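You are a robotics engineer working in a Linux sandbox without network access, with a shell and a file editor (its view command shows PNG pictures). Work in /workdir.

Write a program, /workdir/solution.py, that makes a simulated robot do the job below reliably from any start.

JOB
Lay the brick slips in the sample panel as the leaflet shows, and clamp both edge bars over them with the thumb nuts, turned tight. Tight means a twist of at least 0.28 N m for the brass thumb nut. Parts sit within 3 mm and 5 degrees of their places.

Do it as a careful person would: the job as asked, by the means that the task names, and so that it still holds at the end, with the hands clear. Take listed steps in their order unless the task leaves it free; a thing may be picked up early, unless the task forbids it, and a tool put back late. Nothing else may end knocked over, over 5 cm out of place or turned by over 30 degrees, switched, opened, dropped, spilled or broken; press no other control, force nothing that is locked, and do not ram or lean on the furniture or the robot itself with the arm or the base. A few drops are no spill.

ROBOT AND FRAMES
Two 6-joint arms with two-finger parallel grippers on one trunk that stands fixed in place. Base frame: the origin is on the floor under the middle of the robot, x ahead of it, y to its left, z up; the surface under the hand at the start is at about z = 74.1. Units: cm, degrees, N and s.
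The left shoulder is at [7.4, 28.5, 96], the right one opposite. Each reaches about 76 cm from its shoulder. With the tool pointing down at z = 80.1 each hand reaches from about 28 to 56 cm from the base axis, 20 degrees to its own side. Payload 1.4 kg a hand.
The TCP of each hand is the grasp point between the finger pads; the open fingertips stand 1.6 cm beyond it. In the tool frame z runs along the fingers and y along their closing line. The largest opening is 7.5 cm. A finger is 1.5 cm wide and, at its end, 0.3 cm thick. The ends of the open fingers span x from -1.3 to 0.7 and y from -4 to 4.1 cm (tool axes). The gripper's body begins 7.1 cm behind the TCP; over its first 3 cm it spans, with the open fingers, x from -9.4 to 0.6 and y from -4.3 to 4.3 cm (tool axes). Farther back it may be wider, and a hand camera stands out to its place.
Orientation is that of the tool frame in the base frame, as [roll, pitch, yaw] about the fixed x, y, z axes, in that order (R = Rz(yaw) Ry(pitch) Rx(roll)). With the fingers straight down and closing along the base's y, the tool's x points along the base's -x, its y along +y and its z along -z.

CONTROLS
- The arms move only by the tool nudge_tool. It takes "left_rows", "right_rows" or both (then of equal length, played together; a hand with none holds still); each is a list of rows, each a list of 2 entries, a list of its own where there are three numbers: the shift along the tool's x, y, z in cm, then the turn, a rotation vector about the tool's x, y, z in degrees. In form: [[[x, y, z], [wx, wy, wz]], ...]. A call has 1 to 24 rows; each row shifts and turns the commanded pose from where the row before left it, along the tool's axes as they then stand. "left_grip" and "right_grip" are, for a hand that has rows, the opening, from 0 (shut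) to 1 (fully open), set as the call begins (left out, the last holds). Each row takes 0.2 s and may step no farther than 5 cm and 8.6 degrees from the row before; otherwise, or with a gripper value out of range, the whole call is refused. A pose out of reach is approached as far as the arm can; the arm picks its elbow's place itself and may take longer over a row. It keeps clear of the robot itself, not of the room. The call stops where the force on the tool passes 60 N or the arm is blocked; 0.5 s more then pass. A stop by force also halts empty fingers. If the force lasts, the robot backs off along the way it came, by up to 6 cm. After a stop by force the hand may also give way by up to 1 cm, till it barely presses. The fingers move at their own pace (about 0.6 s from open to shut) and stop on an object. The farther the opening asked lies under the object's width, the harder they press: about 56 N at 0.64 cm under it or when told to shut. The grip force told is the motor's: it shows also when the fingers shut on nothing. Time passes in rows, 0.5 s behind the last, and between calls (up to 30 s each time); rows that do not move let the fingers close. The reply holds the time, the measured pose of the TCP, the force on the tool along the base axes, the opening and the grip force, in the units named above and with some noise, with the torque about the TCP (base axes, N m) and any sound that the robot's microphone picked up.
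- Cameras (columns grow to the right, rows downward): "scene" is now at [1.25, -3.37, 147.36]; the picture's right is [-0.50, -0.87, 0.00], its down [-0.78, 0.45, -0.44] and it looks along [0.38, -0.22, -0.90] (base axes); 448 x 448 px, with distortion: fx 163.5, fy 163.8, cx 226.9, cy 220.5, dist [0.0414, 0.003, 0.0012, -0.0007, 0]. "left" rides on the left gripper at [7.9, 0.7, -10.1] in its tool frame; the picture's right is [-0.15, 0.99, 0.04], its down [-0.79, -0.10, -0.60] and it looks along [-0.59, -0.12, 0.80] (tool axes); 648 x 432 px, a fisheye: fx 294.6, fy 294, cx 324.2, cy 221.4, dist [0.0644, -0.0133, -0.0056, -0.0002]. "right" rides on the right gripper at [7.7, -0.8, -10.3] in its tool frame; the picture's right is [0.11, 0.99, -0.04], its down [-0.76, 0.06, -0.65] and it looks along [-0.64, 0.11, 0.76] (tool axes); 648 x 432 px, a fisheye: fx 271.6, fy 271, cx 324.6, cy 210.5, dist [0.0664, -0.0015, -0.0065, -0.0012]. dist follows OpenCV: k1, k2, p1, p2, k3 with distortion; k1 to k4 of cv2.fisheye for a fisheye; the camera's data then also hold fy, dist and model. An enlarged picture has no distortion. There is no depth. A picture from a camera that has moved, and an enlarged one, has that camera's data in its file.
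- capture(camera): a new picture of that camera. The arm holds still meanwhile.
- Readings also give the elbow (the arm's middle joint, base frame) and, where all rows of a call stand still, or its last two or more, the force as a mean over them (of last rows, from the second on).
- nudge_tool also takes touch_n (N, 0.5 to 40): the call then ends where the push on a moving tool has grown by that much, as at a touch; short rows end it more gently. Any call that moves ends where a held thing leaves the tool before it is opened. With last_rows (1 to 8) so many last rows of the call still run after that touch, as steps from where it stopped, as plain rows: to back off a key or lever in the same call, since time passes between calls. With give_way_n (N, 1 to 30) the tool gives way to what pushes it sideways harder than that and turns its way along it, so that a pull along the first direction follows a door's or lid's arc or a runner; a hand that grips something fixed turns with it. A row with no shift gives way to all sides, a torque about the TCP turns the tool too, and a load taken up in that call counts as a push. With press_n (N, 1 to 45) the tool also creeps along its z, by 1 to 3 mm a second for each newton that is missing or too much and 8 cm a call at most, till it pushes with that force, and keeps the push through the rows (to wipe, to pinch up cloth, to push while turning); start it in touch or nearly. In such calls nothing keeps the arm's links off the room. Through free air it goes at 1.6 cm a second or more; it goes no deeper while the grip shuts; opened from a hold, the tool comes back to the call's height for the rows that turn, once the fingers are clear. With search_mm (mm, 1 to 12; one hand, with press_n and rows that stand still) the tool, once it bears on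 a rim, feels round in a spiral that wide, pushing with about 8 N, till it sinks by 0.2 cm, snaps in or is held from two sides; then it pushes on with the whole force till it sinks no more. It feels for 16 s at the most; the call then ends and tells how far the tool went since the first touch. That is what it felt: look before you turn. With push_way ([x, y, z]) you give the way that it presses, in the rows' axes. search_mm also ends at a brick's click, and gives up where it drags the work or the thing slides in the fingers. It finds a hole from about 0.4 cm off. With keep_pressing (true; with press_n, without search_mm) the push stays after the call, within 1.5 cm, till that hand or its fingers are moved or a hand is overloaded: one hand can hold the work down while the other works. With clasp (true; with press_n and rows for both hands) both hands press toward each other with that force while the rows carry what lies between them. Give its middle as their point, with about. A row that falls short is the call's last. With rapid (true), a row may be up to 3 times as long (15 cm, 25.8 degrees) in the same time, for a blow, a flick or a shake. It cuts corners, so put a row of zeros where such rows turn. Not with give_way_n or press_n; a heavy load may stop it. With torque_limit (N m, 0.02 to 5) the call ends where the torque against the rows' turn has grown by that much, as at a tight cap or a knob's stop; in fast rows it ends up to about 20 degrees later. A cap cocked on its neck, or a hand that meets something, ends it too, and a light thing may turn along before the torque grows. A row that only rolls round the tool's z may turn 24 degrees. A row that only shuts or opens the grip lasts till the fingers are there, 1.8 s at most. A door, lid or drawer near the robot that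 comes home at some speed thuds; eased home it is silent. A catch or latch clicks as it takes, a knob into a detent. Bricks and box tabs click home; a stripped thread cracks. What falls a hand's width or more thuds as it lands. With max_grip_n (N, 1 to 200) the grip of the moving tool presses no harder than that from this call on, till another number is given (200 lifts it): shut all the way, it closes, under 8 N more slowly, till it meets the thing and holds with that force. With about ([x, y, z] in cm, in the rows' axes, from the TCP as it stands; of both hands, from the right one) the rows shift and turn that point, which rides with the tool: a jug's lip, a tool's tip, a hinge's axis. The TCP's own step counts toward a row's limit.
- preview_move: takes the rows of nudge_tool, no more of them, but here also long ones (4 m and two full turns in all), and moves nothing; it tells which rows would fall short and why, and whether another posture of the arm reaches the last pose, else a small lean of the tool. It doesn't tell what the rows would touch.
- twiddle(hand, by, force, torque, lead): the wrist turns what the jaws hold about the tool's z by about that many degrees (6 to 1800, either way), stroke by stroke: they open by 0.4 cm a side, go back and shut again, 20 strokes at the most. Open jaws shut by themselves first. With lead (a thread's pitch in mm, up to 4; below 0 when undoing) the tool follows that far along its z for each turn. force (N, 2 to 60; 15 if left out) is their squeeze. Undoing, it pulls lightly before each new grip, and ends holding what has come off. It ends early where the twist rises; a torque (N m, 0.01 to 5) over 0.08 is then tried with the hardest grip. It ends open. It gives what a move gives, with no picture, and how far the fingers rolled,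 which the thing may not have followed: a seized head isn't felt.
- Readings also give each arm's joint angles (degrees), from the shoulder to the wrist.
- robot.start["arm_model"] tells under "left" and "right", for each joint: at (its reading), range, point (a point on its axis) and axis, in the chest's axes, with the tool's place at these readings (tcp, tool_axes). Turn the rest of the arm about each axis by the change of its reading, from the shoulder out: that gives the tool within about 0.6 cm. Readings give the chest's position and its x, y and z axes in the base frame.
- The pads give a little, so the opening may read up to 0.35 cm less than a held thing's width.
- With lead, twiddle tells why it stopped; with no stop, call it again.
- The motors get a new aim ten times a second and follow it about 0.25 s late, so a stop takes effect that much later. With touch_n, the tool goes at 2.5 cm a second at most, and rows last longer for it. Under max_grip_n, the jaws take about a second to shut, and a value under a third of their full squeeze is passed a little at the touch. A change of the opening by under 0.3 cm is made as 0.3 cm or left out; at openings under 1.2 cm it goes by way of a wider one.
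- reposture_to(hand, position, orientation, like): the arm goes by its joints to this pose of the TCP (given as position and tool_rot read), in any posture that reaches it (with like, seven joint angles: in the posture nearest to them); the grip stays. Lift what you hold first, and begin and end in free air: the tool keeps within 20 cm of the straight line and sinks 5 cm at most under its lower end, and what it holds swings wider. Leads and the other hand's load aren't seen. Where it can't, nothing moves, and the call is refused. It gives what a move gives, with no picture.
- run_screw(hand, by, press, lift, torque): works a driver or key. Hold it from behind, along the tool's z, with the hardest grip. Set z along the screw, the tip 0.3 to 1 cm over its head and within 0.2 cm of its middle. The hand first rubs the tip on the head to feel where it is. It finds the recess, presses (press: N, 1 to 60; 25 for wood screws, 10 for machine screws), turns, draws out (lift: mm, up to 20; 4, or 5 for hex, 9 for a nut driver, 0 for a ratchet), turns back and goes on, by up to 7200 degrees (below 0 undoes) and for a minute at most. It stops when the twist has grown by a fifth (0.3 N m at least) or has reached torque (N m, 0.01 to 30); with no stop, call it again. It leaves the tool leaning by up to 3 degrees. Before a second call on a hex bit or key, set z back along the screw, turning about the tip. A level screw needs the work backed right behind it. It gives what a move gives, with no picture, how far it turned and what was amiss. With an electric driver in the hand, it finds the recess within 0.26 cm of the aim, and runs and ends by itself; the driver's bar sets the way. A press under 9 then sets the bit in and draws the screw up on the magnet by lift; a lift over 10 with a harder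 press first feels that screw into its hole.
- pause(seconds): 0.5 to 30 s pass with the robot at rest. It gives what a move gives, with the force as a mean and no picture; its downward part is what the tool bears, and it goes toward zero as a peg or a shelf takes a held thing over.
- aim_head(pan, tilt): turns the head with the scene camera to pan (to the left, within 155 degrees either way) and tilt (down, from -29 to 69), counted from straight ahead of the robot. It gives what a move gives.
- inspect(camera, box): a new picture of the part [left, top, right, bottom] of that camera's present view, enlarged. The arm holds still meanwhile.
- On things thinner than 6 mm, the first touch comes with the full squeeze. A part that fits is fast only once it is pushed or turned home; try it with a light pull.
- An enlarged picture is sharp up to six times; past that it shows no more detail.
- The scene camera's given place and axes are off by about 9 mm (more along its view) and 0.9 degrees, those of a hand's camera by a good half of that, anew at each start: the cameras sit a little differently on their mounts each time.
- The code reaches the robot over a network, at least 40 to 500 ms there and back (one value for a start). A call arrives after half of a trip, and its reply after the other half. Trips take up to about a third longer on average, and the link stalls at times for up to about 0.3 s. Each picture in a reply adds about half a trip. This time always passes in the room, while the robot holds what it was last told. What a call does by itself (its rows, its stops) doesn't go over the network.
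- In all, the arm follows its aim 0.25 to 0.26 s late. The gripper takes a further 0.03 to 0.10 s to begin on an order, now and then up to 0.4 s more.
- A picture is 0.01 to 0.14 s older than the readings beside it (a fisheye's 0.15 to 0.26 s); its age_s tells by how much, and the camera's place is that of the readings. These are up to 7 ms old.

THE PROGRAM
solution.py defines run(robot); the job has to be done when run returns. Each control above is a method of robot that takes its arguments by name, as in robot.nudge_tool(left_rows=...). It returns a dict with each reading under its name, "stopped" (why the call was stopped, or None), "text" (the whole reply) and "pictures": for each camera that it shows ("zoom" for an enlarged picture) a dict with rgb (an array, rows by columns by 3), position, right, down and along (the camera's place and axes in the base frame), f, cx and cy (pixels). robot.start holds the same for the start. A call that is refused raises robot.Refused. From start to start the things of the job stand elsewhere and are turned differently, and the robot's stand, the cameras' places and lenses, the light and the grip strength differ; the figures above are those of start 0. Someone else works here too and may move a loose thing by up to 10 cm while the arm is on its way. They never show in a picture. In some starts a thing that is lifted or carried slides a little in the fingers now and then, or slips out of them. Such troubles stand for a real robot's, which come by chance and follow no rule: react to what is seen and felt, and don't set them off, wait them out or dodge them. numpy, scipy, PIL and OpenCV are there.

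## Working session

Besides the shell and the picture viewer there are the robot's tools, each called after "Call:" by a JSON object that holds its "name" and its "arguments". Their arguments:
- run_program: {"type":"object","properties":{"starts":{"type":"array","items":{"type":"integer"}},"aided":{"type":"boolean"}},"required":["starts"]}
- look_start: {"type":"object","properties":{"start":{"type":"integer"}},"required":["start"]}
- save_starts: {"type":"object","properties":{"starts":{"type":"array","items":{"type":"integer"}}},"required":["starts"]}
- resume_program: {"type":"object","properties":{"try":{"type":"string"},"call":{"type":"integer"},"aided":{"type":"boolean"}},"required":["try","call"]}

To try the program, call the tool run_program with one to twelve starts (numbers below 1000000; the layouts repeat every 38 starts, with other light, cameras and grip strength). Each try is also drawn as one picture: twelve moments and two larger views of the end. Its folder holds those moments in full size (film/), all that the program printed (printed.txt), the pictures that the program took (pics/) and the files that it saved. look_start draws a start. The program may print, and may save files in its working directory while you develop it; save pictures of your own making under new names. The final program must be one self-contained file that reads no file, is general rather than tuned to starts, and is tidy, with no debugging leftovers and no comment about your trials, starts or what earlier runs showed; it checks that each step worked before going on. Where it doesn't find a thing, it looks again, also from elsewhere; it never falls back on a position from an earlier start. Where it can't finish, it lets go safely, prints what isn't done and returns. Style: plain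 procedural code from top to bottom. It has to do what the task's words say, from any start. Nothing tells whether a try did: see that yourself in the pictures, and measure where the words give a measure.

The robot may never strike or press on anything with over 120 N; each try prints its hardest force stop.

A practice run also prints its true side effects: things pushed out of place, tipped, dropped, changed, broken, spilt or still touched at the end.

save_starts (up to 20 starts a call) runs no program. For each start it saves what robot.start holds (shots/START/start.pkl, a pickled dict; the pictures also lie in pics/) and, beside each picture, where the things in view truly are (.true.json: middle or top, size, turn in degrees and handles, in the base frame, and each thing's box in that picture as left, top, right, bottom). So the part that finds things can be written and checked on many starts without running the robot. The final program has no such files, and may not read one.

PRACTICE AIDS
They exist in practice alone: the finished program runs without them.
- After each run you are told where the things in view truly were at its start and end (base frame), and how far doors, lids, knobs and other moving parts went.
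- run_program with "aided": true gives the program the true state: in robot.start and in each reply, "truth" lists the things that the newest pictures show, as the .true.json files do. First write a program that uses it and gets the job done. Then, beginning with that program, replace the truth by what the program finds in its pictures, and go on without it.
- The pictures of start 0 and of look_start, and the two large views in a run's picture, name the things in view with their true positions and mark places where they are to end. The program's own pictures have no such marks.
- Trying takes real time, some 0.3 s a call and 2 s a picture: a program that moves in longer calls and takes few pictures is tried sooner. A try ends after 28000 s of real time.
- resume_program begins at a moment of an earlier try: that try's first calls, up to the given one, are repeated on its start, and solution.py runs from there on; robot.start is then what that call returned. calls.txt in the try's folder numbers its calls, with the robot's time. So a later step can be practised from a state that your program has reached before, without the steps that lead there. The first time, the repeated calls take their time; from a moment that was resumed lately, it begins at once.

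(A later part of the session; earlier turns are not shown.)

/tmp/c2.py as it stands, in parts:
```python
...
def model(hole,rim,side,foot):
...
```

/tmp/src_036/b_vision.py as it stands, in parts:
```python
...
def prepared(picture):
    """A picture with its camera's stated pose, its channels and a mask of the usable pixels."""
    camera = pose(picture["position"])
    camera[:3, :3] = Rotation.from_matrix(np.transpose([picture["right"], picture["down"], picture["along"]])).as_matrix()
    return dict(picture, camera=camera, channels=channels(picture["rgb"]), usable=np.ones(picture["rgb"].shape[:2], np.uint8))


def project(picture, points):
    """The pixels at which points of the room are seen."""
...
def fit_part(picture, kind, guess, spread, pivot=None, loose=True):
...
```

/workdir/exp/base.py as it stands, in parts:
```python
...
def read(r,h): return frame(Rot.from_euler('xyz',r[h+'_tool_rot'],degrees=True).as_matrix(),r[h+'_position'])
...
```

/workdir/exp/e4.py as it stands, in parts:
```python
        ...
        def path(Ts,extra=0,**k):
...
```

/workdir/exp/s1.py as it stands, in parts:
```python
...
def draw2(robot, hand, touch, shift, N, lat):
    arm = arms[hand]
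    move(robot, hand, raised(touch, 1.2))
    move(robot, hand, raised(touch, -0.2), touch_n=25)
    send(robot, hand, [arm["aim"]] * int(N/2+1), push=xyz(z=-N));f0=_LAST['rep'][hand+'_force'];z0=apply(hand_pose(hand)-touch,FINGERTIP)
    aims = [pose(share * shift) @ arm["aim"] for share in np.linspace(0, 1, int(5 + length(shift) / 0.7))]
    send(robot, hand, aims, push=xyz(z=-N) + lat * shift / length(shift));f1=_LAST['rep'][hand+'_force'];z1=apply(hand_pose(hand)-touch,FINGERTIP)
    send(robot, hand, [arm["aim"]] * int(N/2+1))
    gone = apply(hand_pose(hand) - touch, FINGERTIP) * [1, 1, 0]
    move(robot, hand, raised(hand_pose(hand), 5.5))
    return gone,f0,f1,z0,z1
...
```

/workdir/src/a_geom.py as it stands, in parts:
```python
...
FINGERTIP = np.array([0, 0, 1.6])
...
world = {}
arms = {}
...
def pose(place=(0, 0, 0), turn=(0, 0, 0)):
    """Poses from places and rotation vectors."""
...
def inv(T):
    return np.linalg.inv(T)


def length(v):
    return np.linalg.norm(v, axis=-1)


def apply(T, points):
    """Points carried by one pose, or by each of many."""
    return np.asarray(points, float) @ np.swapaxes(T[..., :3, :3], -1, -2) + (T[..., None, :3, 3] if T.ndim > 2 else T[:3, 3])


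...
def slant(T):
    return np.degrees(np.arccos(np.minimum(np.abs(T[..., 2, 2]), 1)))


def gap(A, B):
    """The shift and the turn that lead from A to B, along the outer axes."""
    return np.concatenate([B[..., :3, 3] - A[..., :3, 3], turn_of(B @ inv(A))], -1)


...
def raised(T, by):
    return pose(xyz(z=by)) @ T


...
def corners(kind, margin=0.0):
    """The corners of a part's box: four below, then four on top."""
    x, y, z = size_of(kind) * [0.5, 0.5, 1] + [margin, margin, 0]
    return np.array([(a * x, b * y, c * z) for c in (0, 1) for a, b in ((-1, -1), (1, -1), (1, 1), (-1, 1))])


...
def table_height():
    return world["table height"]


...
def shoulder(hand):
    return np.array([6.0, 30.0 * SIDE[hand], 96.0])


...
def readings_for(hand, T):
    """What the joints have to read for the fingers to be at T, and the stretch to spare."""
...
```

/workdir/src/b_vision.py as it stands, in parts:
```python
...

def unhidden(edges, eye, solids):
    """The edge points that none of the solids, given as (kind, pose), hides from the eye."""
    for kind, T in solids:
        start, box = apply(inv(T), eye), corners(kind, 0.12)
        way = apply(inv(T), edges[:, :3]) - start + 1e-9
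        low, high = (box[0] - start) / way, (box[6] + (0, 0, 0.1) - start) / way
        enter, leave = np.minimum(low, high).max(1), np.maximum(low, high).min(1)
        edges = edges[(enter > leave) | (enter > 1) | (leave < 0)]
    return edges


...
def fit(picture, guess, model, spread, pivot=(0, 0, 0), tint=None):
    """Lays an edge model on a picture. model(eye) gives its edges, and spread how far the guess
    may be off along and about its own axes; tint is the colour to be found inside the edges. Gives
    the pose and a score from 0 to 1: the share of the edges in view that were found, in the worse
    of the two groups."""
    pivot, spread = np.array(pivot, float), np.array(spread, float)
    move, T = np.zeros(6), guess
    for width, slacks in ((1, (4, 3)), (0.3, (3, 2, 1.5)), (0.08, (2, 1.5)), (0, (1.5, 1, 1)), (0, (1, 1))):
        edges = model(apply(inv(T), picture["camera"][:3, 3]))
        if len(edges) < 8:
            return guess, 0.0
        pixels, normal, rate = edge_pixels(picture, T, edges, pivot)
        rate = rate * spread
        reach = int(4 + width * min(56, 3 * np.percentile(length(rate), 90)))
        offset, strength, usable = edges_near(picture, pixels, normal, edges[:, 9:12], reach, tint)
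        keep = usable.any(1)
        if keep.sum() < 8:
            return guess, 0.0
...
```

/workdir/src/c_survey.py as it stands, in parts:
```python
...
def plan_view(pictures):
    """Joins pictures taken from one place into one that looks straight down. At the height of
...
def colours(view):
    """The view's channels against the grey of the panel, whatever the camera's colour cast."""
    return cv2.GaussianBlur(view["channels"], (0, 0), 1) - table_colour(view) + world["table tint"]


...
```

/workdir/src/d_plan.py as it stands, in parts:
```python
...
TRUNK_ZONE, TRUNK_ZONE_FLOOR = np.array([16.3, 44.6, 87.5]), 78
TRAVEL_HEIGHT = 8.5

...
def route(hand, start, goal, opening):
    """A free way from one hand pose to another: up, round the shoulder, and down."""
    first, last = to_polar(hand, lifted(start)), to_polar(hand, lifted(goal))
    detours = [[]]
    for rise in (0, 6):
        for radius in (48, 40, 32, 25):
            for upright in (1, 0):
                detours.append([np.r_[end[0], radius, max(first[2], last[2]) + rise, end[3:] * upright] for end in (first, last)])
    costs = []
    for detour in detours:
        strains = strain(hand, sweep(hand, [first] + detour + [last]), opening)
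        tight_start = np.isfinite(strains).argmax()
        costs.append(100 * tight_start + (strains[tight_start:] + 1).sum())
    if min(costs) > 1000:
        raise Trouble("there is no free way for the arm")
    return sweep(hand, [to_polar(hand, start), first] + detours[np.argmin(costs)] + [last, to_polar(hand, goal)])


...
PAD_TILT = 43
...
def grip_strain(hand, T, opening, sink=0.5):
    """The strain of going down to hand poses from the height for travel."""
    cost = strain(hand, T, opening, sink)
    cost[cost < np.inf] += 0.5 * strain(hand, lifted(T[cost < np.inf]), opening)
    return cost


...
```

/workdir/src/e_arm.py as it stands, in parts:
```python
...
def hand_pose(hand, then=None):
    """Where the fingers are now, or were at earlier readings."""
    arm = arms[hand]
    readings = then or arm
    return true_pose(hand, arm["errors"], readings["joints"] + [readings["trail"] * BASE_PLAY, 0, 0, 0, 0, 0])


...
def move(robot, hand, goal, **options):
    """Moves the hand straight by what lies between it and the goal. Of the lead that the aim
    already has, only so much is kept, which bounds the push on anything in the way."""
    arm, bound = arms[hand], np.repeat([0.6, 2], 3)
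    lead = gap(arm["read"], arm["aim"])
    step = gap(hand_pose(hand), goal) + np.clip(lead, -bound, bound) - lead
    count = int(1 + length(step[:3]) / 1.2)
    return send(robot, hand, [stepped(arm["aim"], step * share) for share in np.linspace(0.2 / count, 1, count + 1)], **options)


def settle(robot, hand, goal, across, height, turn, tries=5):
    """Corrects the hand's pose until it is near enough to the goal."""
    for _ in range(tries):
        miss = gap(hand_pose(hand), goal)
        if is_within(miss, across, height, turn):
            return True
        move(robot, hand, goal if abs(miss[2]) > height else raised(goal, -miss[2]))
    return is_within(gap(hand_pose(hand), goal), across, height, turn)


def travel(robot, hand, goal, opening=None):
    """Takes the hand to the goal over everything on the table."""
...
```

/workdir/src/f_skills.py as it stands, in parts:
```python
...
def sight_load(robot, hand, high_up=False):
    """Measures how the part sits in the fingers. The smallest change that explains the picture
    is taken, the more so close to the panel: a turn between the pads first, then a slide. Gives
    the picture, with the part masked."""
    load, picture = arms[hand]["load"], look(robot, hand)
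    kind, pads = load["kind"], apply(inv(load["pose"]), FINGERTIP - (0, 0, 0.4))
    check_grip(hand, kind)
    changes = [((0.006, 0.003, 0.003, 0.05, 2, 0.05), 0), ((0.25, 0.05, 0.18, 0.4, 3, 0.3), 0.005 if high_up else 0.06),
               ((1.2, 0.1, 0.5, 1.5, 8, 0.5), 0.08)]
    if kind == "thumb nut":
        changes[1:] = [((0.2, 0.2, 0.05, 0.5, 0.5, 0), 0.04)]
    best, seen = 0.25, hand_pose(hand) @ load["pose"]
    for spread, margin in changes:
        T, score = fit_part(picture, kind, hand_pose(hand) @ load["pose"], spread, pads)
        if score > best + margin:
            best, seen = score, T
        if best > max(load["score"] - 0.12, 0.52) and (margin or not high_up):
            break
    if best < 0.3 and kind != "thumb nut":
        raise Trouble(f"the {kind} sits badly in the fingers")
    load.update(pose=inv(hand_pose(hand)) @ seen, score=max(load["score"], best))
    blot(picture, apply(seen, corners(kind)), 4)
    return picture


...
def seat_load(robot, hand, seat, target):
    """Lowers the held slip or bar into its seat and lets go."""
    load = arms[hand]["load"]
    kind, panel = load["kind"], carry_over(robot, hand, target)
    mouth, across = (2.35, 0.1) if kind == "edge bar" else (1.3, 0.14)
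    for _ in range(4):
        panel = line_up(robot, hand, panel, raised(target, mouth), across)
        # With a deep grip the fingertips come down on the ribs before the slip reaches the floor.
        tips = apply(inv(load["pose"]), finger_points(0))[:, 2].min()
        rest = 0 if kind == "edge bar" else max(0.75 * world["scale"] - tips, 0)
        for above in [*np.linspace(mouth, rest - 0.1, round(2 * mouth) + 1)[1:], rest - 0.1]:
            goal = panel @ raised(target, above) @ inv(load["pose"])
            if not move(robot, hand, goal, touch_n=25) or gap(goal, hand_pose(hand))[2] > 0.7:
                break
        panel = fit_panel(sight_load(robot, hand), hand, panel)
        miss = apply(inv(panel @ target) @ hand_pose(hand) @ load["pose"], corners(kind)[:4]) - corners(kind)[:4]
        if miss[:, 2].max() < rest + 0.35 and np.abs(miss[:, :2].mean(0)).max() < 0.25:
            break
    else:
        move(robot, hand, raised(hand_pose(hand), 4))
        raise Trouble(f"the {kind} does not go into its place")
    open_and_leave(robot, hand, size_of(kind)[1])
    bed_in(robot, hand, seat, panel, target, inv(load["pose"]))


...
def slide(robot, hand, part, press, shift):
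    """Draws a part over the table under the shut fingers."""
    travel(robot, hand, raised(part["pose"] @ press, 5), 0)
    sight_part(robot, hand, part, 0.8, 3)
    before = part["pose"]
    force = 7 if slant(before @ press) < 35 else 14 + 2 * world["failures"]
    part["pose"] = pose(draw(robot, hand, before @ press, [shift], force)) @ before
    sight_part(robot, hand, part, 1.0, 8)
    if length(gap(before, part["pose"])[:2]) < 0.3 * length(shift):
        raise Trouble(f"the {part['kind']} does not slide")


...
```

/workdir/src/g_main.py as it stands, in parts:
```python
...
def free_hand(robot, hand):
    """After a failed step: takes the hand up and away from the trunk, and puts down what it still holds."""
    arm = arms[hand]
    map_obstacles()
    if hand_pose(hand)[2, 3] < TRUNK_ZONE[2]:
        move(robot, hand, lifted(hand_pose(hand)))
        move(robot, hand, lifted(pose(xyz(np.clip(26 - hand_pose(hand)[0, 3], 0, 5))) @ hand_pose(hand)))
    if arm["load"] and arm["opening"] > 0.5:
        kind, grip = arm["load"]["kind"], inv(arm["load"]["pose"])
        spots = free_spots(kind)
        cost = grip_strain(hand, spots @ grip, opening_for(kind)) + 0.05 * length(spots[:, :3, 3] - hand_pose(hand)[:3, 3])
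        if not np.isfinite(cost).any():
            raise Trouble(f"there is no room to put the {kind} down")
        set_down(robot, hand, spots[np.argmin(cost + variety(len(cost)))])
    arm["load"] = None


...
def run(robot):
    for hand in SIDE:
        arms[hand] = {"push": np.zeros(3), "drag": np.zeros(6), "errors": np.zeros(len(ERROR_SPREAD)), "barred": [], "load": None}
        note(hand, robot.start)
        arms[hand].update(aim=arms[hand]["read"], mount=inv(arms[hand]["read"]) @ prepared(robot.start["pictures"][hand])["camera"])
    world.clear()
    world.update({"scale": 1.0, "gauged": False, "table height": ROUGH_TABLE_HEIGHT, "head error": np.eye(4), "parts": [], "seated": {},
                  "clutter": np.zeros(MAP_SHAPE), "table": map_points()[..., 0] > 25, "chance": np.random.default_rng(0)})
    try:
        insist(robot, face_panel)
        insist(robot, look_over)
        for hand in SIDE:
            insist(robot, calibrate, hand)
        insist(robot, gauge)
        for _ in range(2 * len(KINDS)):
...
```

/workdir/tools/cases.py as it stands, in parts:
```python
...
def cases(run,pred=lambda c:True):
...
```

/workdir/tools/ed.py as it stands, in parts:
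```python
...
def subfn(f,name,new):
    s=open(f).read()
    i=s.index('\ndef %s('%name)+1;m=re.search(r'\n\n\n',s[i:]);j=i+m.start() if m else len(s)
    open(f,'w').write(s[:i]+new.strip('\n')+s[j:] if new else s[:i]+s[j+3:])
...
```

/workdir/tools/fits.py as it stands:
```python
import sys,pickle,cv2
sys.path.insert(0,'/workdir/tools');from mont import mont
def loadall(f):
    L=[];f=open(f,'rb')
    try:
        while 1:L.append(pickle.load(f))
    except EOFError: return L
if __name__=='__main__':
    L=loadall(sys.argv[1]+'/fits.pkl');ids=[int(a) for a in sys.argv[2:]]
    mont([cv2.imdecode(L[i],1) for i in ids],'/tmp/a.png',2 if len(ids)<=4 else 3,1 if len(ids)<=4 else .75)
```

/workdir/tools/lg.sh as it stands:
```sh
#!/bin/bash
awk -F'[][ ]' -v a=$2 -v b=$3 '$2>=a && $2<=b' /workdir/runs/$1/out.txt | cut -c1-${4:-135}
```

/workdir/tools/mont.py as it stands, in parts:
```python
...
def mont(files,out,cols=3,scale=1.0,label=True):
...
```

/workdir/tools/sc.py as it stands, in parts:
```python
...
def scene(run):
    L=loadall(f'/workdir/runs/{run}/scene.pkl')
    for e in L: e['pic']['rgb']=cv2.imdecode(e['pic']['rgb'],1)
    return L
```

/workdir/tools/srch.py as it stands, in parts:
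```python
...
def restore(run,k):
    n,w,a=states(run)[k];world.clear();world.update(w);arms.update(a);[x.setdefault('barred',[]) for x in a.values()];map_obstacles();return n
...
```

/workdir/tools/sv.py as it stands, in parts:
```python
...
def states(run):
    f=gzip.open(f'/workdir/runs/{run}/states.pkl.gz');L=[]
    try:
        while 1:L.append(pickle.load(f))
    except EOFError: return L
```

View /tmp/a.png

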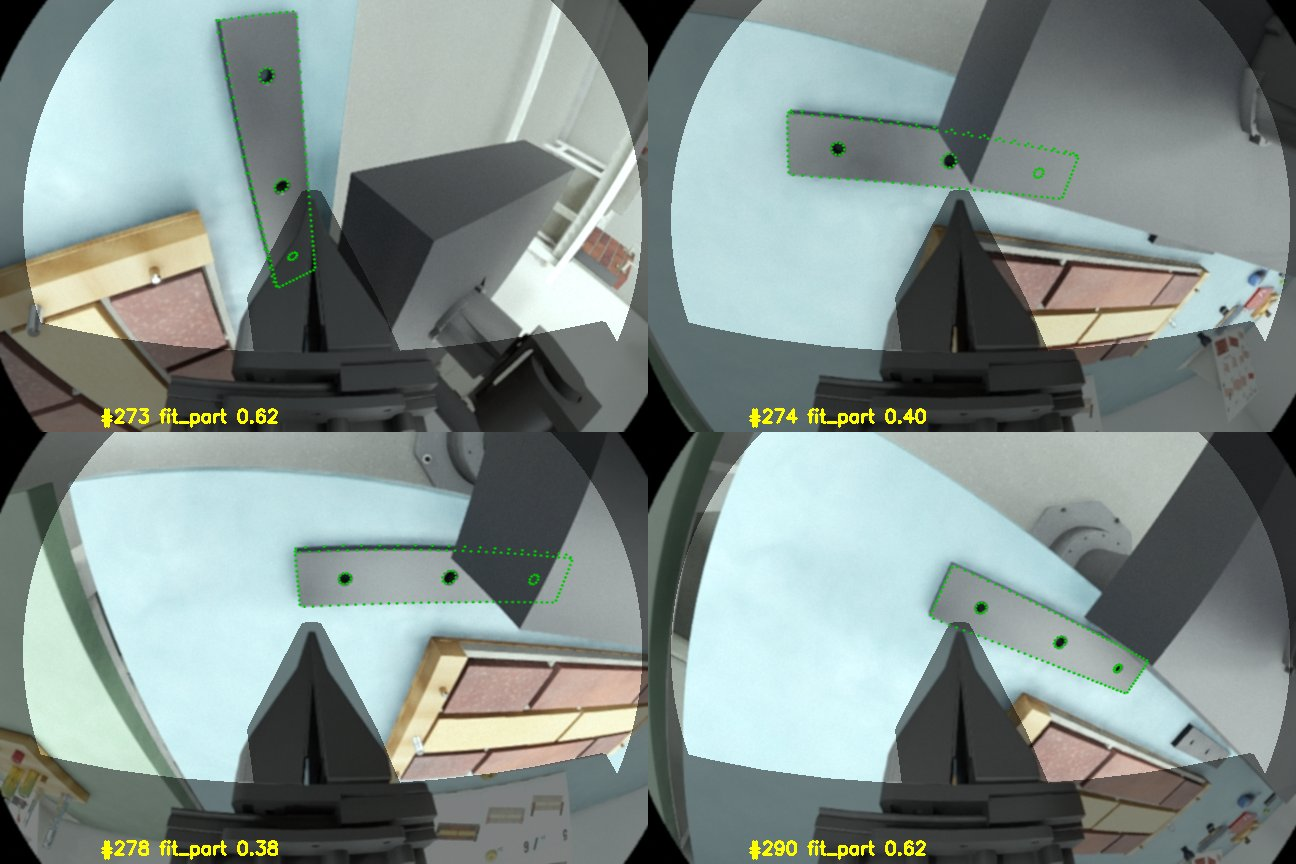

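```bash
cd /workdir && cat > /tmp/t4.py <<'E'
exec(open('/workdir/tools/srch.py').read())
from fits import loadall
L=loadall('/workdir/runs/042_start32/cases.pkl')
obs={274:(971-648,185),278:(521,628-432),290:(1152-648,665-432),273:(351,174)}
r=least_squares(lambda p:np.concatenate([project(L[i]['meta'],p[None])[0]-o for i,o in obs.items()]),np.array([13,-40,85.]));print(r.x,r.fun)
E
python3 /tmp/t4.py; grep -n "TRUNK" src/*.py | cut -c1-150
```

```text
[ 17.67 -43.58  81.52] [  2.34  -6.69 -20.55 -18.94 -34.1   -3.62  20.15  54.64]
src/c_survey.py:26:    blot(view, TRUNK, 5)
src/d_plan.py:6:TRUNK = np.array([(x, y, z) for x in (-10, 13.5) for y in (-40.5, 40.5) for z in (70, 92)])
src/d_plan.py:7:TRUNK_ZONE, TRUNK_ZONE_FLOOR = np.array([16.3, 44.6, 87.5]), 78
src/d_plan.py:42:    heights = np.maximum(heights_of(loose + shoulders + [TRUNK]), np.maximum(world["clutter"], panel_heights() if "panel" in world el
src/d_plan.py:73:    beyond = xyz(points[..., 0], np.abs(points[..., 1]), points[..., 2] - sink) - TRUNK_ZONE
src/d_plan.py:75:    return np.maximum(beyond.max(-1), TRUNK_ZONE_FLOOR - points[..., 2]).min(-1)
src/g_main.py:162:    if hand_pose(hand)[2, 3] < TRUNK_ZONE[2]:
```

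```bash
cd /workdir && cat >> /tmp/t4.py <<'E'
for obs in ({274:(971-648,185),278:(521,628-432),290:(1152-648,665-432),273:(434,239)},{274:(938-648,131),278:(453,557-432),290:(1087-648,614-432),273:(351,174)}):
  r=least_squares(lambda p:np.concatenate([project(L[i]['meta'],p[None])[0]-o for i,o in obs.items()]),np.array([13,-40,85.]));print(r.x,r.fun)
print([L[i]['meta']['camera'][:3,3] for i in obs])
E
python3 /tmp/t4.py
```

```text
[ 17.67 -43.58  81.52] [  2.34  -6.69 -20.55 -18.94 -34.1   -3.62  20.15  54.64]
[ 16.8  -44.94  84.55] [-0.14 -1.44  0.55  1.46 -0.57 -0.03 -0.32  0.16]
[ 16.73 -44.88  78.19] [ 0.01 -2.46  1.62  0.56 -2.33  2.81  0.63 -0.84]
[array([ 13.98, -48.32,  92.16]), array([ 12.58, -52.4 ,  91.59]), array([ 17.44, -56.31,  93.23]), array([ 26.28, -52.73,  89.35])]
```

```bash
cd /workdir && cat > /tmp/e.py <<'E'
import sys;sys.path.insert(0,'/workdir/tools');from ed import *
subfn(D,'lifted','''
def tip_height(T):
    return (T @ np.r_[FINGERTIP, 1])[..., 2] - table_height()


def in_reach(hand, T):
    """A hand pose in free air, drawn toward the shoulder where the arm would run out of stretch."""
    short = np.maximum(np.clip(0.2 * (tip_height(T) - 3), 0, 1.2) - readings_for(hand, T)[1], 0)
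    toward = (shoulder(hand) - T[..., :3, 3]) * [1, 1, 0]
    return pose(toward * (short / length(toward))[..., None]) @ T


def lifted(hand, T):
    """A hand pose raised to the height for travel."""
    return in_reach(hand, raised(T, np.maximum(TRAVEL_HEIGHT - tip_height(T), 0)))
''')
sub(D,'lifted(start)','lifted(hand, start)');sub(D,'lifted(goal)','lifted(hand, goal)');sub(D,'lifted(T[cost','lifted(hand, T[cost')
sub(G,'lifted(hand_pose(hand))','lifted(hand, hand_pose(hand))');sub(G,'lifted(pose(','lifted(hand, pose(')
sub(E,'''    arm = arms[hand]
    way = route(''','''    arm, goal = arms[hand], in_reach(hand, goal)
    way = route(''')
sub(E,'step = gap(hand_pose(hand), goal) + np.clip','step = gap(hand_pose(hand), in_reach(hand, goal)) + np.clip')
sub(E,'''near enough to the goal."""
''','''near enough to the goal."""
    goal = in_reach(hand, goal)
''')
subfn(B,'unhidden','''
def in_sight(points, eye, low, high):
    """Which points a box between two corners does not hide from the eye."""
    low, high = (np.array([low, high])[:, None] - eye) / (points - eye + 1e-9)
    enter, leave = np.minimum(low, high).max(1), np.maximum(low, high).min(1)
    return (enter > leave) | (enter > 1) | (leave < 0)


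def unhidden(edges, eye, solids):
    """The edge points that none of the solids, given as (kind, pose), hides from the eye."""
    for kind, T in solids:
        box = corners(kind, 0.12)
        edges = edges[in_sight(apply(inv(T), edges[:, :3]), apply(inv(T), eye), box[0], box[6] + (0, 0, 0.1))]
    return edges
''')
sub(B,'''    move, T = np.zeros(6), guess
''','''    move, T, eye = np.zeros(6), guess, picture["camera"][:3, 3]
''')
sub(B,'''        edges = model(apply(inv(T), picture["camera"][:3, 3]))
''','''        edges = model(apply(inv(T), eye))
        edges = edges[in_sight(apply(T, edges[:, :3]), eye, *TRUNK_PLATE)]
''')
sub(D,'''TRAVEL_HEIGHT = 8.5''','''TRUNK_PLATE = (-10, -45.4, 77.5), (17.1, 45.4, 85)
TRAVEL_HEIGHT = 8.5''')
sub(F,'''    best, seen = 0.25, hand_pose(hand) @ load["pose"]
    for spread, margin in changes:
        T, score = fit_part(picture, kind, hand_pose(hand) @ load["pose"], spread, pads)''','''    best, seen = 0.25, hand_pose(hand) @ load["pose"]
    foot_shows = seen[2, 3] > table_height() + 2 * world["scale"]
    for spread, margin in changes:
        T, score = fit_part(picture, kind, hand_pose(hand) @ load["pose"], spread, pads, foot_shows)''')
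sub(F,'np.abs(miss[:, :2].mean(0)).max() < 0.25','np.abs(miss[:, :2].mean(0)).max() < 0.35')
sub(F,'''    force = 7 if slant(before @ press) < 35 else 14 + 2 * world["failures"]
''','''    force = 7 if slant(before @ press) < 35 else 14 + 2 * world["failures"]
    if slant(before @ press) > PAD_TILT + 3:
        shift = shift * 1.5 / length(shift)
''')
sub(F,'''    """Draws a part over the table under the shut fingers."""''','''    """Draws a part over the table under the shut fingers. Where they might slip off it, they go only a little way."""''')
E
python3 /tmp/e.py; grep -nE "ADVANCE|PICKED|SETDOWN|TROUBLE|SURVEY|SEARCH|SOUND" runs/042_start10/out.txt | tail -32 | cut -c1-200
```

```text
839:[639 t1048] SEARCH [19.   16.05 74.95] 4 [('t', [58.9, -24.8])]
842:[643 t1063] SEARCH [ 40.   -59.95  74.95] 4 [('t', [58.9, -24.8])]
844:[645 t1068] SEARCH [ 40.   -33.95  74.95] 2 [('t', [58.9, -24.8])]
846:[647 t1074] SEARCH [40.   -9.95 74.95] 2 [('t', [58.9, -24.8]), ('t', [37.6, -5.8], 'perched')]
847:[647 t1074] ADVANCE thumb nut
853:[649 t1079] TROUBLE in pick_up the thumb nut is not where it was
854:[649 t1079] TROUBLE in seat_one the thumb nut is not where it was
858:[657 t1091] SURVEY [0, 1, 2, 3, 4, 5, 6, 7, 8, 9] [ 38.97 -21.95  74.95] [('t', [58.9, -24.8])] MISSING
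860:[660 t1104] SEARCH [ 19.   -33.95  74.95] 3 [('t', [58.9, -24.8])]
862:[663 t1111] SEARCH [19.   -9.95 74.95] 3 [('t', [58.9, -24.8])]
864:[666 t1120] SEARCH [ 19.   -59.95  74.95] 3 [('t', [58.9, -24.8])]
867:[670 t1135] SEARCH [19.   16.05 74.95] 4 [('t', [58.9, -24.8])]
870:[674 t1150] SEARCH [ 40.   -59.95  74.95] 4 [('t', [58.9, -24.8])]
872:[676 t1155] SEARCH [ 40.   -33.95  74.95] 2 [('t', [58.9, -24.8]), ('t', [34.8, -29.5], 'perched')]
873:[676 t1155] ADVANCE thumb nut
879:[679 t1163] TROUBLE in pick_up the thumb nut is not where it was
880:[679 t1163] TROUBLE in seat_one the thumb nut is not where it was
884:[687 t1173] SURVEY [0, 1, 2, 3, 4, 5, 6, 7, 8, 9] [ 38.97 -21.95  74.95] [('t', [58.9, -24.7])] MISSING
886:[690 t1183] SEARCH [ 19.   -33.95  74.95] 3 [('t', [58.9, -24.7])]
888:[693 t1190] SEARCH [19.   -9.95 74.95] 3 [('t', [58.9, -24.7])]
890:[696 t1200] SEARCH [ 19.   -59.95  74.95] 3 [('t', [58.9, -24.7])]
892:[699 t1210] SEARCH [19.   16.05 74.95] 3 [('t', [58.9, -24.7])]
894:[702 t1220] SEARCH [ 40.   -59.95  74.95] 3 [('t', [58.9, -24.7])]
896:[704 t1224] SEARCH [ 40.   -33.95  74.95] 2 [('t', [58.9, -24.7])]
898:[706 t1229] SEARCH [40.   -9.95 74.95] 2 [('t', [58.9, -24.7])]
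901:[711 t1250] SEARCH [40.   16.05 74.95] 5 [('t', [58.9, -24.7])]
902:[711 t1250] SEARCH [ 62.   -59.95  74.95] 0 [('t', [58.9, -24.7])]
905:[716 t1269] SEARCH [ 62.   -33.95  74.95] 5 [('t', [58.9, -24.7])]
907:[718 t1273] SEARCH [62.   -9.95 74.95] 2 [('t', [58.9, -24.7]), ('t', [43.6, -12.5], 'perched')]
908:[718 t1273] ADVANCE thumb nut
914:[720 t1277] TROUBLE in pick_up the thumb nut is not where it was
915:[720 t1277] TROUBLE in seat_one the thumb nut is not where it was
```

```bash
cd /workdir && grep -nE "ADVANCE thumb|PICKED.*thumb|SETDOWN|TROUBLE|SOUND|STOP" runs/042_start10/out.txt | head -12 | cut -c1-200; n=$(grep -m1 "ADVANCE thumb" runs/042_start10/out.txt | sed 's/\[\([0-9]*\).*/\1/'); tools/lg.sh 042_start10 $n $((n+45)) 200; ls runs/042_start10/pics | tail -30 | grep png
```

```text
182:[104 t213] TROUBLE in pick_up the yellow slip is not where it was
183:[104 t213] TROUBLE in seat_one the yellow slip is not where it was
744:[538 t810] ADVANCE thumb nut
755:[548 t831] PICKED right thumb nut 10 vs plan [-0.01  0.04  0.41 -0.13  0.25 -0.22] open 2.31 2.4494736842105267
781:[567 t860] TROUBLE in screw_on the thumb nut is not in the fingers
782:[567 t860] TROUBLE in seat_one the thumb nut is not in the fingers
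803:[597 t942] ADVANCE thumb nut
809:[599 t947] TROUBLE in pick_up the thumb nut is not where it was
810:[599 t947] TROUBLE in seat_one the thumb nut is not where it was
817:[610 t969] ADVANCE thumb nut
823:[613 t979] TROUBLE in pick_up the thumb nut is not where it was
824:[613 t979] TROUBLE in seat_one the thumb nut is not where it was
[538 t810] SURVEY [0, 1, 2, 3, 4, 5, 6, 7, 8, 9] [ 38.97 -21.95  74.95] [('t', [58.9, -24.8]), ('t', [52.1, -21.5])] 
[538 t810] ADVANCE thumb nut
[540 t823]   travel right 2 [ 52.07 -21.54  82.88] [ 16.  51.  67.  61.  90. -86.]
[541 t823]    fit#352 fit_part 0.84 [ 0.28 -0.2   0.26  0.03  0.02  0.  ]
[542 t824]   move [-0.06 -0.03 -0.05  0.01  0.04 -0.22] lead [-0.06  0.2  -0.04] [-1.0, -0.2, 2.1]
[543 t824]    fit#353 fit_part 0.84 [ 0.06 -0.01  0.07  0.08  0.01 -0.  ]
[544 t826]   move [ 0.27  0.05  0.37  0.21 -0.52  0.18] lead [0.23 0.24 0.34] [-5.6, -1.3, 1.6]
[545 t827]   move [-0.19 -0.02  0.07 -0.06  0.23 -0.22] lead [0.04 0.22 0.41] [-7.0, -2.3, 2.3]
[545 t827]   settle True 1 [-0.19 -0.02 -0.08 -0.06  0.23 -0.22]
[547 t831]   move [ 0.3   0.08  0.56  0.33 -1.05  0.04] lead [0.35 0.34 0.95] [0.5, 0.3, -1.7]
[548 t831]    fit#354 fit_part 0.52 [ 0.   -0.   -0.    0.    0.06  0.  ]
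[548 t831]    fit#355 fit_part 0.66 [ 0.02 -0.04 -0.02 -0.07  0.02  0.  ]
[548 t831] PICKED right thumb nut 10 vs plan [-0.01  0.04  0.41 -0.13  0.25 -0.22] open 2.31 2.4494736842105267
[549 t834]   travel right 1 [ 36.68 -41.83  83.66] [-14.  22. 111.  45.  90. -70.]
[550 t834]    fit#356 fit_part 0.75 [ 0.   -0.    0.    0.    0.03  0.  ]
[550 t834]    fit#357 fit_part 0.79 [-0.   -0.02  0.    0.02 -0.    0.  ]
[550 t834]    fit#358 fit_panel 0.74 [ 0.05  0.01  0.04  0.28 -0.24 -0.16]
[551 t836]   move [ 0.3  -0.19  0.49 -0.33 -0.67  0.  ] lead [ 0.31 -0.19  0.5 ] [-4.0, 1.1, 0.1]
[552 t837]   move [ 0.07 -0.11  0.06 -0.19 -0.29 -0.  ] lead [ 0.38 -0.3   0.56] [-3.8, 0.6, 0.9]
[552 t837]   settle True 2 [ 0.07 -0.11 -0.2  -0.19 -0.29 -0.  ]
[553 t838]   move [-0.22  0.08  0.01  0.09  0.49 -0.1 ] lead [ 0.19 -0.22  0.58] [-3.1, 1.9, 1.2]
[554 t838]    fit#359 fit_part 0.84 [-0.   -0.   -0.    0.   -0.01 -0.  ]
[554 t838]    fit#360 fit_panel 0.78 [-0.   -0.08  0.   -0.3  -0.07  0.03]
[555 t839]   move [ 0.01  0.02 -0.   -0.1   0.06  0.2 ] lead [ 0.17 -0.29  0.58] [0.8, 1.0, -0.1]
[555 t839]   settle True 1 [ 0.01  0.02  0.01 -0.1   0.06  0.2 ]
[556 t839]    fit#361 fit_part 0.85 [-0.   -0.   -0.    0.   -0.02 -0.  ]
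[556 t839]    fit#362 fit_panel 0.80 [ 0.02  0.02  0.03  0.03 -0.04 -0.01]
[556 t839]   lined 4 [ 0.01 -0.03 -0.04  0.02  0.16 -0.19] true [-0.14  0.12 -0.2   0.  ]
[557 t840]   move [-0.12  0.09 -0.11  0.04  0.15 -0.15] lead [ 0.04 -0.23  0.47] [0.3, -1.0, -0.2]
[558 t842]   move [ 0.25  0.06 -0.18  0.32 -0.51  0.59] lead [ 0.29 -0.2   0.3 ] [-1.9, -0.3, 1.8]
[559 t842]   move [ 0.19  0.04 -0.5   0.23 -0.45 -0.01] lead [ 0.47 -0.15 -0.2 ] [0.3, -0.4, 6.4]
[560 t848]   swing True 1 12 [ 0.84  0.04  0.47 -0.01 -1.91  0.19] Tz 0.06 2.31 [5.6, -2.6, 5.1]
[562 t851] STARTED right 11 14 156 12 true [-0.16  0.88  0.7   3.  ]
[563 t854]   swing True 1 156 [-0.11  0.2  -0.7   0.46  0.58  0.01] Tz -0.03 3.99 [3.3, -1.6, -1.0]
[564 t855]   move [ 0.12 -0.06  0.15  0.06 -0.33 -0.29] lead [ 0.26 -0.19  0.75] [3.2, -1.4, -2.4]
[564 t855]   settle True 1 [ 0.12 -0.06  0.15  0.06 -0.33 -0.29]
[565 t856]   swing True 1 153 [-0.12  0.19 -0.28  0.14  0.32  0.06] Tz 0.03 0.0 [-6.5, 1.1, 1.9]
[567 t860]   move [ 0.43 -0.11  0.73 -0.35 -1.13  0.04] lead [ 0.41 -0.42  0.96] [0.0, 0.2, -2.6]
[567 t860] TROUBLE in screw_on the thumb nut is not in the fingers
[567 t860] TROUBLE in seat_one the thumb nut is not in the fingers
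[568 t861]   move [-0.06  0.03  0.19  0.06  0.08 -0.03] lead [ 0.36 -0.38  0.79] [0.4, -0.8, -0.2]
[569 t862]   move [ 0.01 -0.    0.19  0.    0.    0.01] lead [ 0.37 -0.39  0.79] [1.4, -0.2, -0.4]
[571 t869]   travel right 2 [  1.49 -55.61  97.6 ] [-100.    8.   98.   74.   90.    4.]
[575 t869] SURVEY [0, 1, 2, 3, 4, 5, 6, 7, 8, 9] [ 38.97 -21.95  74.95] [('t', [58.9, -24.8])] MISSING
[577 t880]   travel right 2 [ 20.81 -27.18  93.55] [ -7. -30. 137.  72.  90. 102.]
[578 t880] SEARCH [ 19.   -33.95  74.95] 3 [('t', [58.9, -24.8])]
[580 t889]   travel right 2 [ 22.5  -16.01  93.55] [ 51.  -7. 123.  64.  90. -66.]
[581 t889] SEARCH [19.   -9.95 74.95] 3 [('t', [58.9, -24.8])]
[583 t898]   travel right 2 [ 20.81 -53.18  93.55] [-63.  10. 105.  65.  91.  45.]
741_zoom.png
742_zoom.png
743_zoom.png
744_zoom.png
747_right.png
750_right.png
753_right.png
757_right.png
760_right.png
762_right.png
764_right.png
769_left.png
774_right.png
777_right.png
779_right.png
```

```bash
cd /workdir && for f in runs/036*/out.txt runs/038*/out.txt runs/042*/out.txt; do grep -B6 STARTED $f | grep -E "lined|swing|STARTED|move" | awk -v f=$f '/lined/{l=$0} /move/{m=$0} /swing/{s=$0} /STARTED/{sub(/.*true/,"",l); sub(/.*move/,"",m); sub(/lead.*\] \[/,"[",m); sub(/.*swing/,"",s); sub(/.*STARTED/,""); print substr(f,6,11),l,"|",substr(m,1,20),"|",substr(s,1,32),"|",$0}'; done; grep -c "swing" runs/042*/out.txt
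```

```text
036_start13  [ 0.17  0.08 -0.19  1.  ] |  [-0.1   0.16 -0.54  |  True 1 -18 [ 0.04  0.26  0.39   |  left 10 16 126 -18 true [-0.04 -0.12  0.61  0.  ]
036_start13  [-0.26  0.32 -0.09  1.  ] |  [ 0.02  0.08 -0.31  |  True 1 6 [ 0.05 -0.01  0.26  0. |  right 11 21 150 6 true [-0.06  0.12  0.61  0.  ]
036_start17  [  0.17  -0.32   0.88 180.  ] |  [ 0.12 -0.1  -0.02  |  True 1 -18 [ 0.06 -0.09 -0.1  - |  left 10 22 126 -18 true [ -0.22  -0.18   1.38 179.  ]
036_start17  [ 0.1  -0.01  0.08  1.  ] |  [-0.   -0.04 -0.29  |  True 1 12 [ 0.07  0.11  0.27 -0 |  right 11 14 156 12 true [ 0.1  -0.01  0.78  0.  ]
036_start2/  [-0.13 -0.25 -0.25  0.  ] |  [ 0.01  0.04 -0.49  |  True 1 18 [ 0.04  0.    0.46 -0 |  right 11 14 162 18 true [ 0.07 -0.05  0.75  0.  ]
036_start2/  [0.13 0.15 0.05 2.  ] |  [ 0.06 -0.09 -0.41  |  True 1 24 [-0.01  0.12  0.3   0 |  left 10 12 168 24 true [0.03 0.05 0.75 0.  ]
036_start26  [-0.33  0.09 -0.06  0.  ] |  [-0.02  0.02 -0.59  |  True 1 36 [-0.02  0.02  0.58 -0 |  right 11 12 180 36 true [-0.23  0.1   0.84  7.  ]
036_start33  [-0.03  0.23  0.07  1.  ] |  [ 0.07 -0.05 -0.29  |  True 1 36 [ 0.02 -0.05  0.23  0 |  right 11 16 180 36 true [-0.01  0.14  0.67  0.  ]
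036_start7/  [-0.24  0.29 -0.42  0.  ] |  [-0.16 -0.08 -0.7   |  True 1 24 [-0.06  0.28  0.65  0 |  right 11 19 168 24 true [ 0.06 -0.1   0.88  0.  ]
036_start7/  [-0.16  0.1  -0.02  0.  ] |  [-0.    0.02 -0.47  |  True 1 12 [0.31 0.5  0.48 0.32  |  left 10 13 156 12 true [-0.06  0.1   0.78  0.  ]
038_start12  [-0.03 -0.1  -0.29  1.  ] |  [ 0.06  0.05 -0.26  |  True 1 18 [ 0.11 -0.01  0.26 -0 |  right 11 17 162 18 true [-0.03 -0.1   0.71  0.  ]
038_start12  [-0.17  0.1   0.01  0.  ] |  [-0.1  -0.04 -0.5   |  True 1 180 [ 0.32  0.06  0.44   |  right 10 14 252 180 true [0.03 0.1  0.81 0.  ]
038_start16  [-0.17 -0.02  0.19  1.  ] |  [-0.2  -0.01 -0.45  |  True 1 12 [0.   0.14 0.29 0.39  |  right 11 25 156 12 true [-0.26  0.19  0.89  9.  ]
038_start16  [ 0.16 -0.08 -0.31  2.  ] |  [ 0.01 -0.03 -0.32  |  True 1 -12 [-0.04  0.03  0.33   |  left 10 16 132 -12 true [ 0.06 -0.08  0.59  0.  ]
038_start26  [-0.27 -0.02 -0.23  0.  ] |  [-0.18 -0.   -0.65  |  True 1 36 [ 0.03 -0.08  0.64 -0 |  right 11 15 180 36 true [-0.08  0.1   0.87  8.  ]
038_start26  [-0.21 -0.23  0.07  1.  ] |  [ 0.05  0.03 -0.2   |  True 1 36 [-0.1   0.05  0.13  0 |  left 10 14 180 36 true [-0.12 -0.12  0.67  0.  ]
038_start33  [ 0.07  0.26 -0.03  1.  ] |  [ 0.05  0.   -0.18  |  True 1 36 [ 0.03 -0.15  0.1   0 |  right 11 22 180 36 true [-0.01  0.14  0.67  0.  ]
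038_start33  [ 0.03 -0.23 -0.23  1.  ] |  [ 0.03  0.01 -0.48  |  True 1 144 [-0.07  0.02  0.43 - |  left 10 11 192 144 true [ 0.01 -0.14  0.77  0.  ]
038_start34  [-0.11 -0.15  0.19  1.  ] |  [ 0.04  0.   -0.14  |  True 1 18 [-0.02 -0.08  0.11 -0 |  left 10 11 162 18 true [-0.11  0.19  0.69  0.  ]
038_start34  [ 0.09 -0.1   0.29  0.  ] |  [ 0.01 -0.04 -0.19  |  True 1 18 [ 0.14 -0.03  0.14  0 |  right 11 16 162 18 true [-0.01 -0.11  0.69  0.  ]
042_start10  [-0.14  0.12 -0.2   0.  ] |  [ 0.19  0.04 -0.5   |  True 1 12 [ 0.84  0.04  0.47 -0 |  right 11 14 156 12 true [-0.16  0.88  0.7   3.  ]
042_start32  [-0.22 -0.08 -0.02  1.  ] |  [-0.12  0.08 -0.47  |  True 1 6 [ 0.14 -0.03  0.39 -0. |  right 11 16 150 6 true [-0.11  0.02  0.78  0.  ]
042_start32  [ 0.01 -0.02 -0.02  1.  ] |  [-0.04 -0.03 -0.2   |  True 1 -12 [ 0.07  0.01  0.18   |  left 10 20 132 -12 true [ 0.01 -0.12  0.78  0.  ]
042_start6/  [-0.08 -0.08 -0.08  1.  ] |  [-0.09  0.02 -0.3   |  True 1 0 [ 0.15 -0.08  0.29 -0. |  right 11 16 144 0 true [0.01 0.03 0.62 0.  ]
042_start6/  [ 0.2  -0.21 -0.18  1.  ] |  [-0.1   0.11 -0.15  |  True 1 288 [ 0.11  0.18  0.07   |  left 10 21 336 288 true [0.08 0.08 0.62 0.  ]
042_start8/  [ 0.16 -0.19  0.11  1.  ] |  [ 0.01 -0.12 -0.12  |  True 1 0 [0.02 0.07 0.08 0.01 0 |  left 10 17 144 0 true [-0.05 -0.25  0.71  0.  ]
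042_start8/  [-0.09  0.07 -0.19  0.  ] |  [ 0.    0.02 -0.37  |  True 1 24 [ 0.04 -0.    0.3  -0 |  right 11 15 168 24 true [0.03 0.15 0.71 0.  ]
042_start9/  [ 0.06 -0.01  0.04  0.  ] |  [-0.05 -0.01 -0.46  |  True 1 12 [ 0.01  0.06  0.37 -0 |  right 11 12 156 12 true [ 0.06 -0.01  0.84  0.  ]
042_start9/  [-0.05 -0.19 -0.26  0.  ] |  [-0.07 -0.01 -0.5   |  True 1 6 [ 0.09 -0.04  0.54 -0. |  left 10 18 150 6 true [-0.05 -0.09  0.84  0.  ]
runs/042_start10/out.txt:3
runs/042_start11/out.txt:0
runs/042_start32/out.txt:96
runs/042_start6/out.txt:163
runs/042_start8/out.txt:107
runs/042_start9/out.txt:104
```

```bash
cd /workdir && cat tools/sc.py; sed -n '40,80p' tools/sv.py; cat > /tmp/t5.py <<'E'
exec(open('/workdir/tools/srch.py').read())
for run in ('042_start10','036_start17','036_start26','036_start33','038_start26','038_start33'):
    L=scene(run);print(run,[e['n'] for e in L][::4], len(L))
    print('  ',[(s[0],sorted(s[1]['seated'])[-1:]) for s in states(run)][-8:])
    for i in range(max(0,len(L)-32),len(L),4):
        print('    ',L[i]['n'],{(tuple(t['centre']),t['tilt']) for e in L[i:i+4] for t in e['truth'] or [] if t['name']=='brass thumb nut'})
E
python3 /tmp/t5.py
```

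```text
import pickle,cv2,numpy as np,glob
def loadall(p):
    out=[];f=open(p,'rb')
    while 1:
        try: out.append(pickle.load(f))
        except EOFError: return out
def scene(run):
    L=loadall(f'/workdir/runs/{run}/scene.pkl')
    for e in L: e['pic']['rgb']=cv2.imdecode(e['pic']['rgb'],1)
    return L
    return out
def draw_world(v):
    im=v['rgb'][...,::-1].copy();im[v['usable']==0]//=2
    col=dict(zip(KINDS,[(0,255,255),(0,0,255),(255,0,255),(255,255,0),(0,255,0)]))
    for p in world['parts']: cv2.polylines(im,[np.int32(project(v,apply(p['pose'],corners(p['kind'])[4:])).round())],True,col[p['kind']],2)
    for m,c in ((world['table'],(0,200,0)),(world['clutter']>0,(255,0,0))):
        for o in cv2.findContours(np.uint8(m),cv2.RETR_LIST,1)[0]:
            P=MAP_CORNER+MAP_CELL*o[:,0,::-1];cv2.polylines(im,[np.int32(project(v,xyz(*P.T,table_height())))],True,c,2)
    return im[500:110:-1,::-1].copy()
def compare(tp):
    miss=[(k,T[:2,3].round().tolist()) for k,T in tp if not any(p['kind']==k and length(gap(T,p['pose'])[:3])<1.3 for p in world['parts']) and T[2,3]<table_height()+.5]
    extra=[(p['kind'],p['pose'][:3,3].round(1).tolist()) for p in world['parts'] if not any(p['kind']==k and length(gap(T,p['pose'])[:3])<1.3 for k,T in tp)]
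    err=[min([length(gap(T,p['pose'])[:3]) for k,T in tp]) for p in world['parts']]
    return 'miss',miss,'extra',extra,'err %.2f'%max(err+[0])
import gzip
def states(run):
    f=gzip.open(f'/workdir/runs/{run}/states.pkl.gz');L=[]
    try:
        while 1:L.append(pickle.load(f))
    except EOFError: return L
042_start10 [6, 10, 63, 109, 150, 231, 446, 535, 572, 604, 618, 654, 684] 52
   [(449, [7]), (478, [9]), (538, [9]), (597, [9]), (610, [9]), (647, [9]), (676, [9]), (718, [9])]
     231 {((59.7, -24.7, 74.8), 0), ((52.8, -21.5, 74.8), 0)}
     446 {((59.7, -24.7, 74.8), 0), ((52.8, -21.5, 74.8), 0)}
     535 {((59.7, -24.7, 74.8), 0), ((52.8, -21.5, 74.8), 0)}
     572 {((59.7, -24.7, 74.8), 0), ((38.3, -38.4, 77.9), 90)}
     604 {((59.7, -24.7, 74.8), 0), ((38.3, -38.4, 77.9), 90)}
     618 {((59.7, -24.7, 74.8), 0), ((38.3, -38.4, 77.9), 90)}
     654 {((59.7, -24.7, 74.8), 0), ((38.3, -38.4, 77.9), 90)}
     684 {((59.7, -24.7, 74.8), 0), ((38.3, -38.4, 77.9), 90)}
036_start17 [6, 10, 65, 128, 183, 321, 434, 468, 494, 681] 40
   [(358, [9]), (367, [9]), (437, [9]), (452, [9]), (471, [9]), (497, [9]), (588, [10]), (607, [10])]
     65 {((54.2, -0.6, 74.6), 0), ((62.1, -28.8, 74.6), 0)}
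     128 {((54.2, -0.6, 74.6), 0), ((62.1, -28.8, 74.6), 0)}
     183 {((54.2, -0.6, 74.6), 0), ((62.1, -28.8, 74.6), 0)}
     321 {((54.2, -0.6, 74.6), 0), ((62.1, -28.8, 74.6), 0)}
     434 {((54.2, -0.6, 74.6), 0), ((62.1, -28.8, 74.6), 0)}
     468 {((41.2, 14.6, 74.6), 180), ((62.1, -28.8, 74.6), 0)}
     494 {((41.1, 14.7, 74.6), 180), ((62.1, -28.8, 74.6), 0)}
     681 {((36.5, 9.5, 78.4), 180), ((41.1, -34.5, 78.4), 0)}
036_start26 [6, 10, 65, 116, 184, 295, 360, 457, 468, 479, 490, 501] 48
   [(363, [9]), (378, [9]), (443, [11]), (460, [11]), (471, [11]), (482, [11]), (493, [11]), (504, [11])]
     184 {((61.2, -7.1, 75.3), 0), ((74.2, -42.5, 75.3), 0)}
     295 {((61.2, -7.1, 75.3), 0), ((74.2, -42.5, 75.3), 0)}
     360 {((61.2, -7.1, 75.3), 0), ((74.2, -42.5, 75.3), 0)}
     457 {((73.3, -42.7, 75.9), 90), ((43.7, -26.8, 79.1), 0)}
     468 {((73.3, -42.7, 75.9), 90), ((43.7, -26.8, 79.1), 0)}
     479 {((73.3, -42.7, 75.9), 90), ((43.7, -26.8, 79.1), 0)}
     490 {((73.3, -42.7, 75.9), 90), ((43.7, -26.8, 79.1), 0)}
     501 {((73.3, -42.7, 75.9), 90), ((43.7, -26.8, 79.1), 0)}
036_start33 [6, 10, 63, 119, 175, 346, 425, 523, 534, 584, 633, 679] 48
   [(292, [7]), (302, [7]), (312, [7]), (349, [7]), (378, [9]), (428, [9]), (509, [11]), (526, [11])]
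     175 {((70.6, -49.2, 73.8), 0), ((61.1, -16.2, 73.8), 0)}
     346 {((70.6, -49.2, 73.8), 0), ((50.1, -41.8, 73.8), 0)}
     425 {((70.6, -49.2, 73.8), 0), ((50.1, -41.8, 73.8), 0)}
     523 {((68.5, -51.4, 74.4), 90), ((42.2, -33.3, 77.4), 0)}
     534 {((68.5, -51.4, 74.4), 90), ((42.2, -33.3, 77.4), 0)}
     584 {((68.5, -51.4, 74.4), 90), ((42.2, -33.3, 77.4), 0)}
     633 {((68.5, -51.4, 74.4), 90), ((42.2, -33.3, 77.4), 0)}
     679 {((68.5, -51.4, 74.4), 90), ((42.2, -33.3, 77.4), 0)}
038_start26 [6, 10, 65, 152, 242, 413, 478, 670] 32
   [(374, [7]), (416, [7]), (444, [9]), (481, [9]), (496, [9]), (564, [11]), (579, [11]), (595, [11])]
     6 {((61.2, -7.1, 75.3), 0), ((74.2, -42.5, 75.3), 0)}
     10 {((61.2, -7.1, 75.3), 0), ((74.2, -42.5, 75.3), 0)}
     65 {((61.2, -7.1, 75.3), 0), ((74.2, -42.5, 75.3), 0)}
     152 {((61.2, -7.1, 75.3), 0), ((74.2, -42.5, 75.3), 0)}
     242 {((61.2, -7.1, 75.3), 0), ((74.2, -42.5, 75.3), 0)}
     413 {((61.2, -7.1, 75.3), 0), ((74.2, -42.5, 75.3), 0)}
     478 {((61.2, -7.1, 75.3), 0), ((74.2, -42.5, 75.3), 0)}
     670 {((43.7, -26.8, 79.1), 0), ((48.1, 17.3, 79.1), 0)}
038_start33 [6, 10, 63, 144, 234, 371, 436, 504, 762] 36
   [(384, [7]), (395, [7]), (404, [7]), (439, [7]), (467, [9]), (507, [9]), (587, [11]), (602, [11])]
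     10 {((70.6, -49.2, 73.8), 0), ((61.1, -16.2, 73.8), 0)}
     63 {((70.6, -49.2, 73.8), 0), ((61.1, -16.2, 73.8), 0)}
     144 {((70.6, -49.2, 73.8), 0), ((61.1, -16.2, 73.8), 0)}
     234 {((70.6, -49.2, 73.8), 0), ((61.1, -16.2, 73.8), 0)}
     371 {((70.6, -49.2, 73.8), 0), ((44.1, -39.5, 73.8), 0)}
     436 {((70.6, -49.2, 73.8), 0), ((44.1, -39.5, 73.8), 0)}
     504 {((70.6, -49.2, 73.8), 0), ((44.1, -39.5, 73.8), 0)}
     762 {((42.2, -33.3, 77.4), 0), ((51.1, 6.9, 77.4), 0)}
```

```bash
cd /workdir && cat > /tmp/t6.py <<'E'
exec(open('/workdir/tools/srch.py').read())
def hv(run,n):
    L=scene(run);i=[e['n'] for e in L].index(n)
    return plan_view([dict(q,camera=world['head error']@q['camera']) for q in (prepared(e['pic']) for e in L[i:i+4])])
CASES=(('042_start10',535,572),('036_start17',434,468),('036_start26',360,457),('036_start33',425,523))
if __name__=='__main__':
  ims=[]
  for run,a,b in CASES:
    restore(run,-1);va,vb=hv(run,a),hv(run,b)
    d=length(colours(va)-colours(vb))*(va['usable']&vb['usable'])
    cut=lambda im: im[460:130:-1,680:130:-1]
    ims+=[cut(vb['rgb'][...,::-1]).copy(),cut(np.dstack([np.uint8(np.clip(d*600,0,255))]*3)).copy()]
  mont(ims,'/tmp/a.png',2)
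E
python3 /tmp/t6.py
```

```text
(no output)
```

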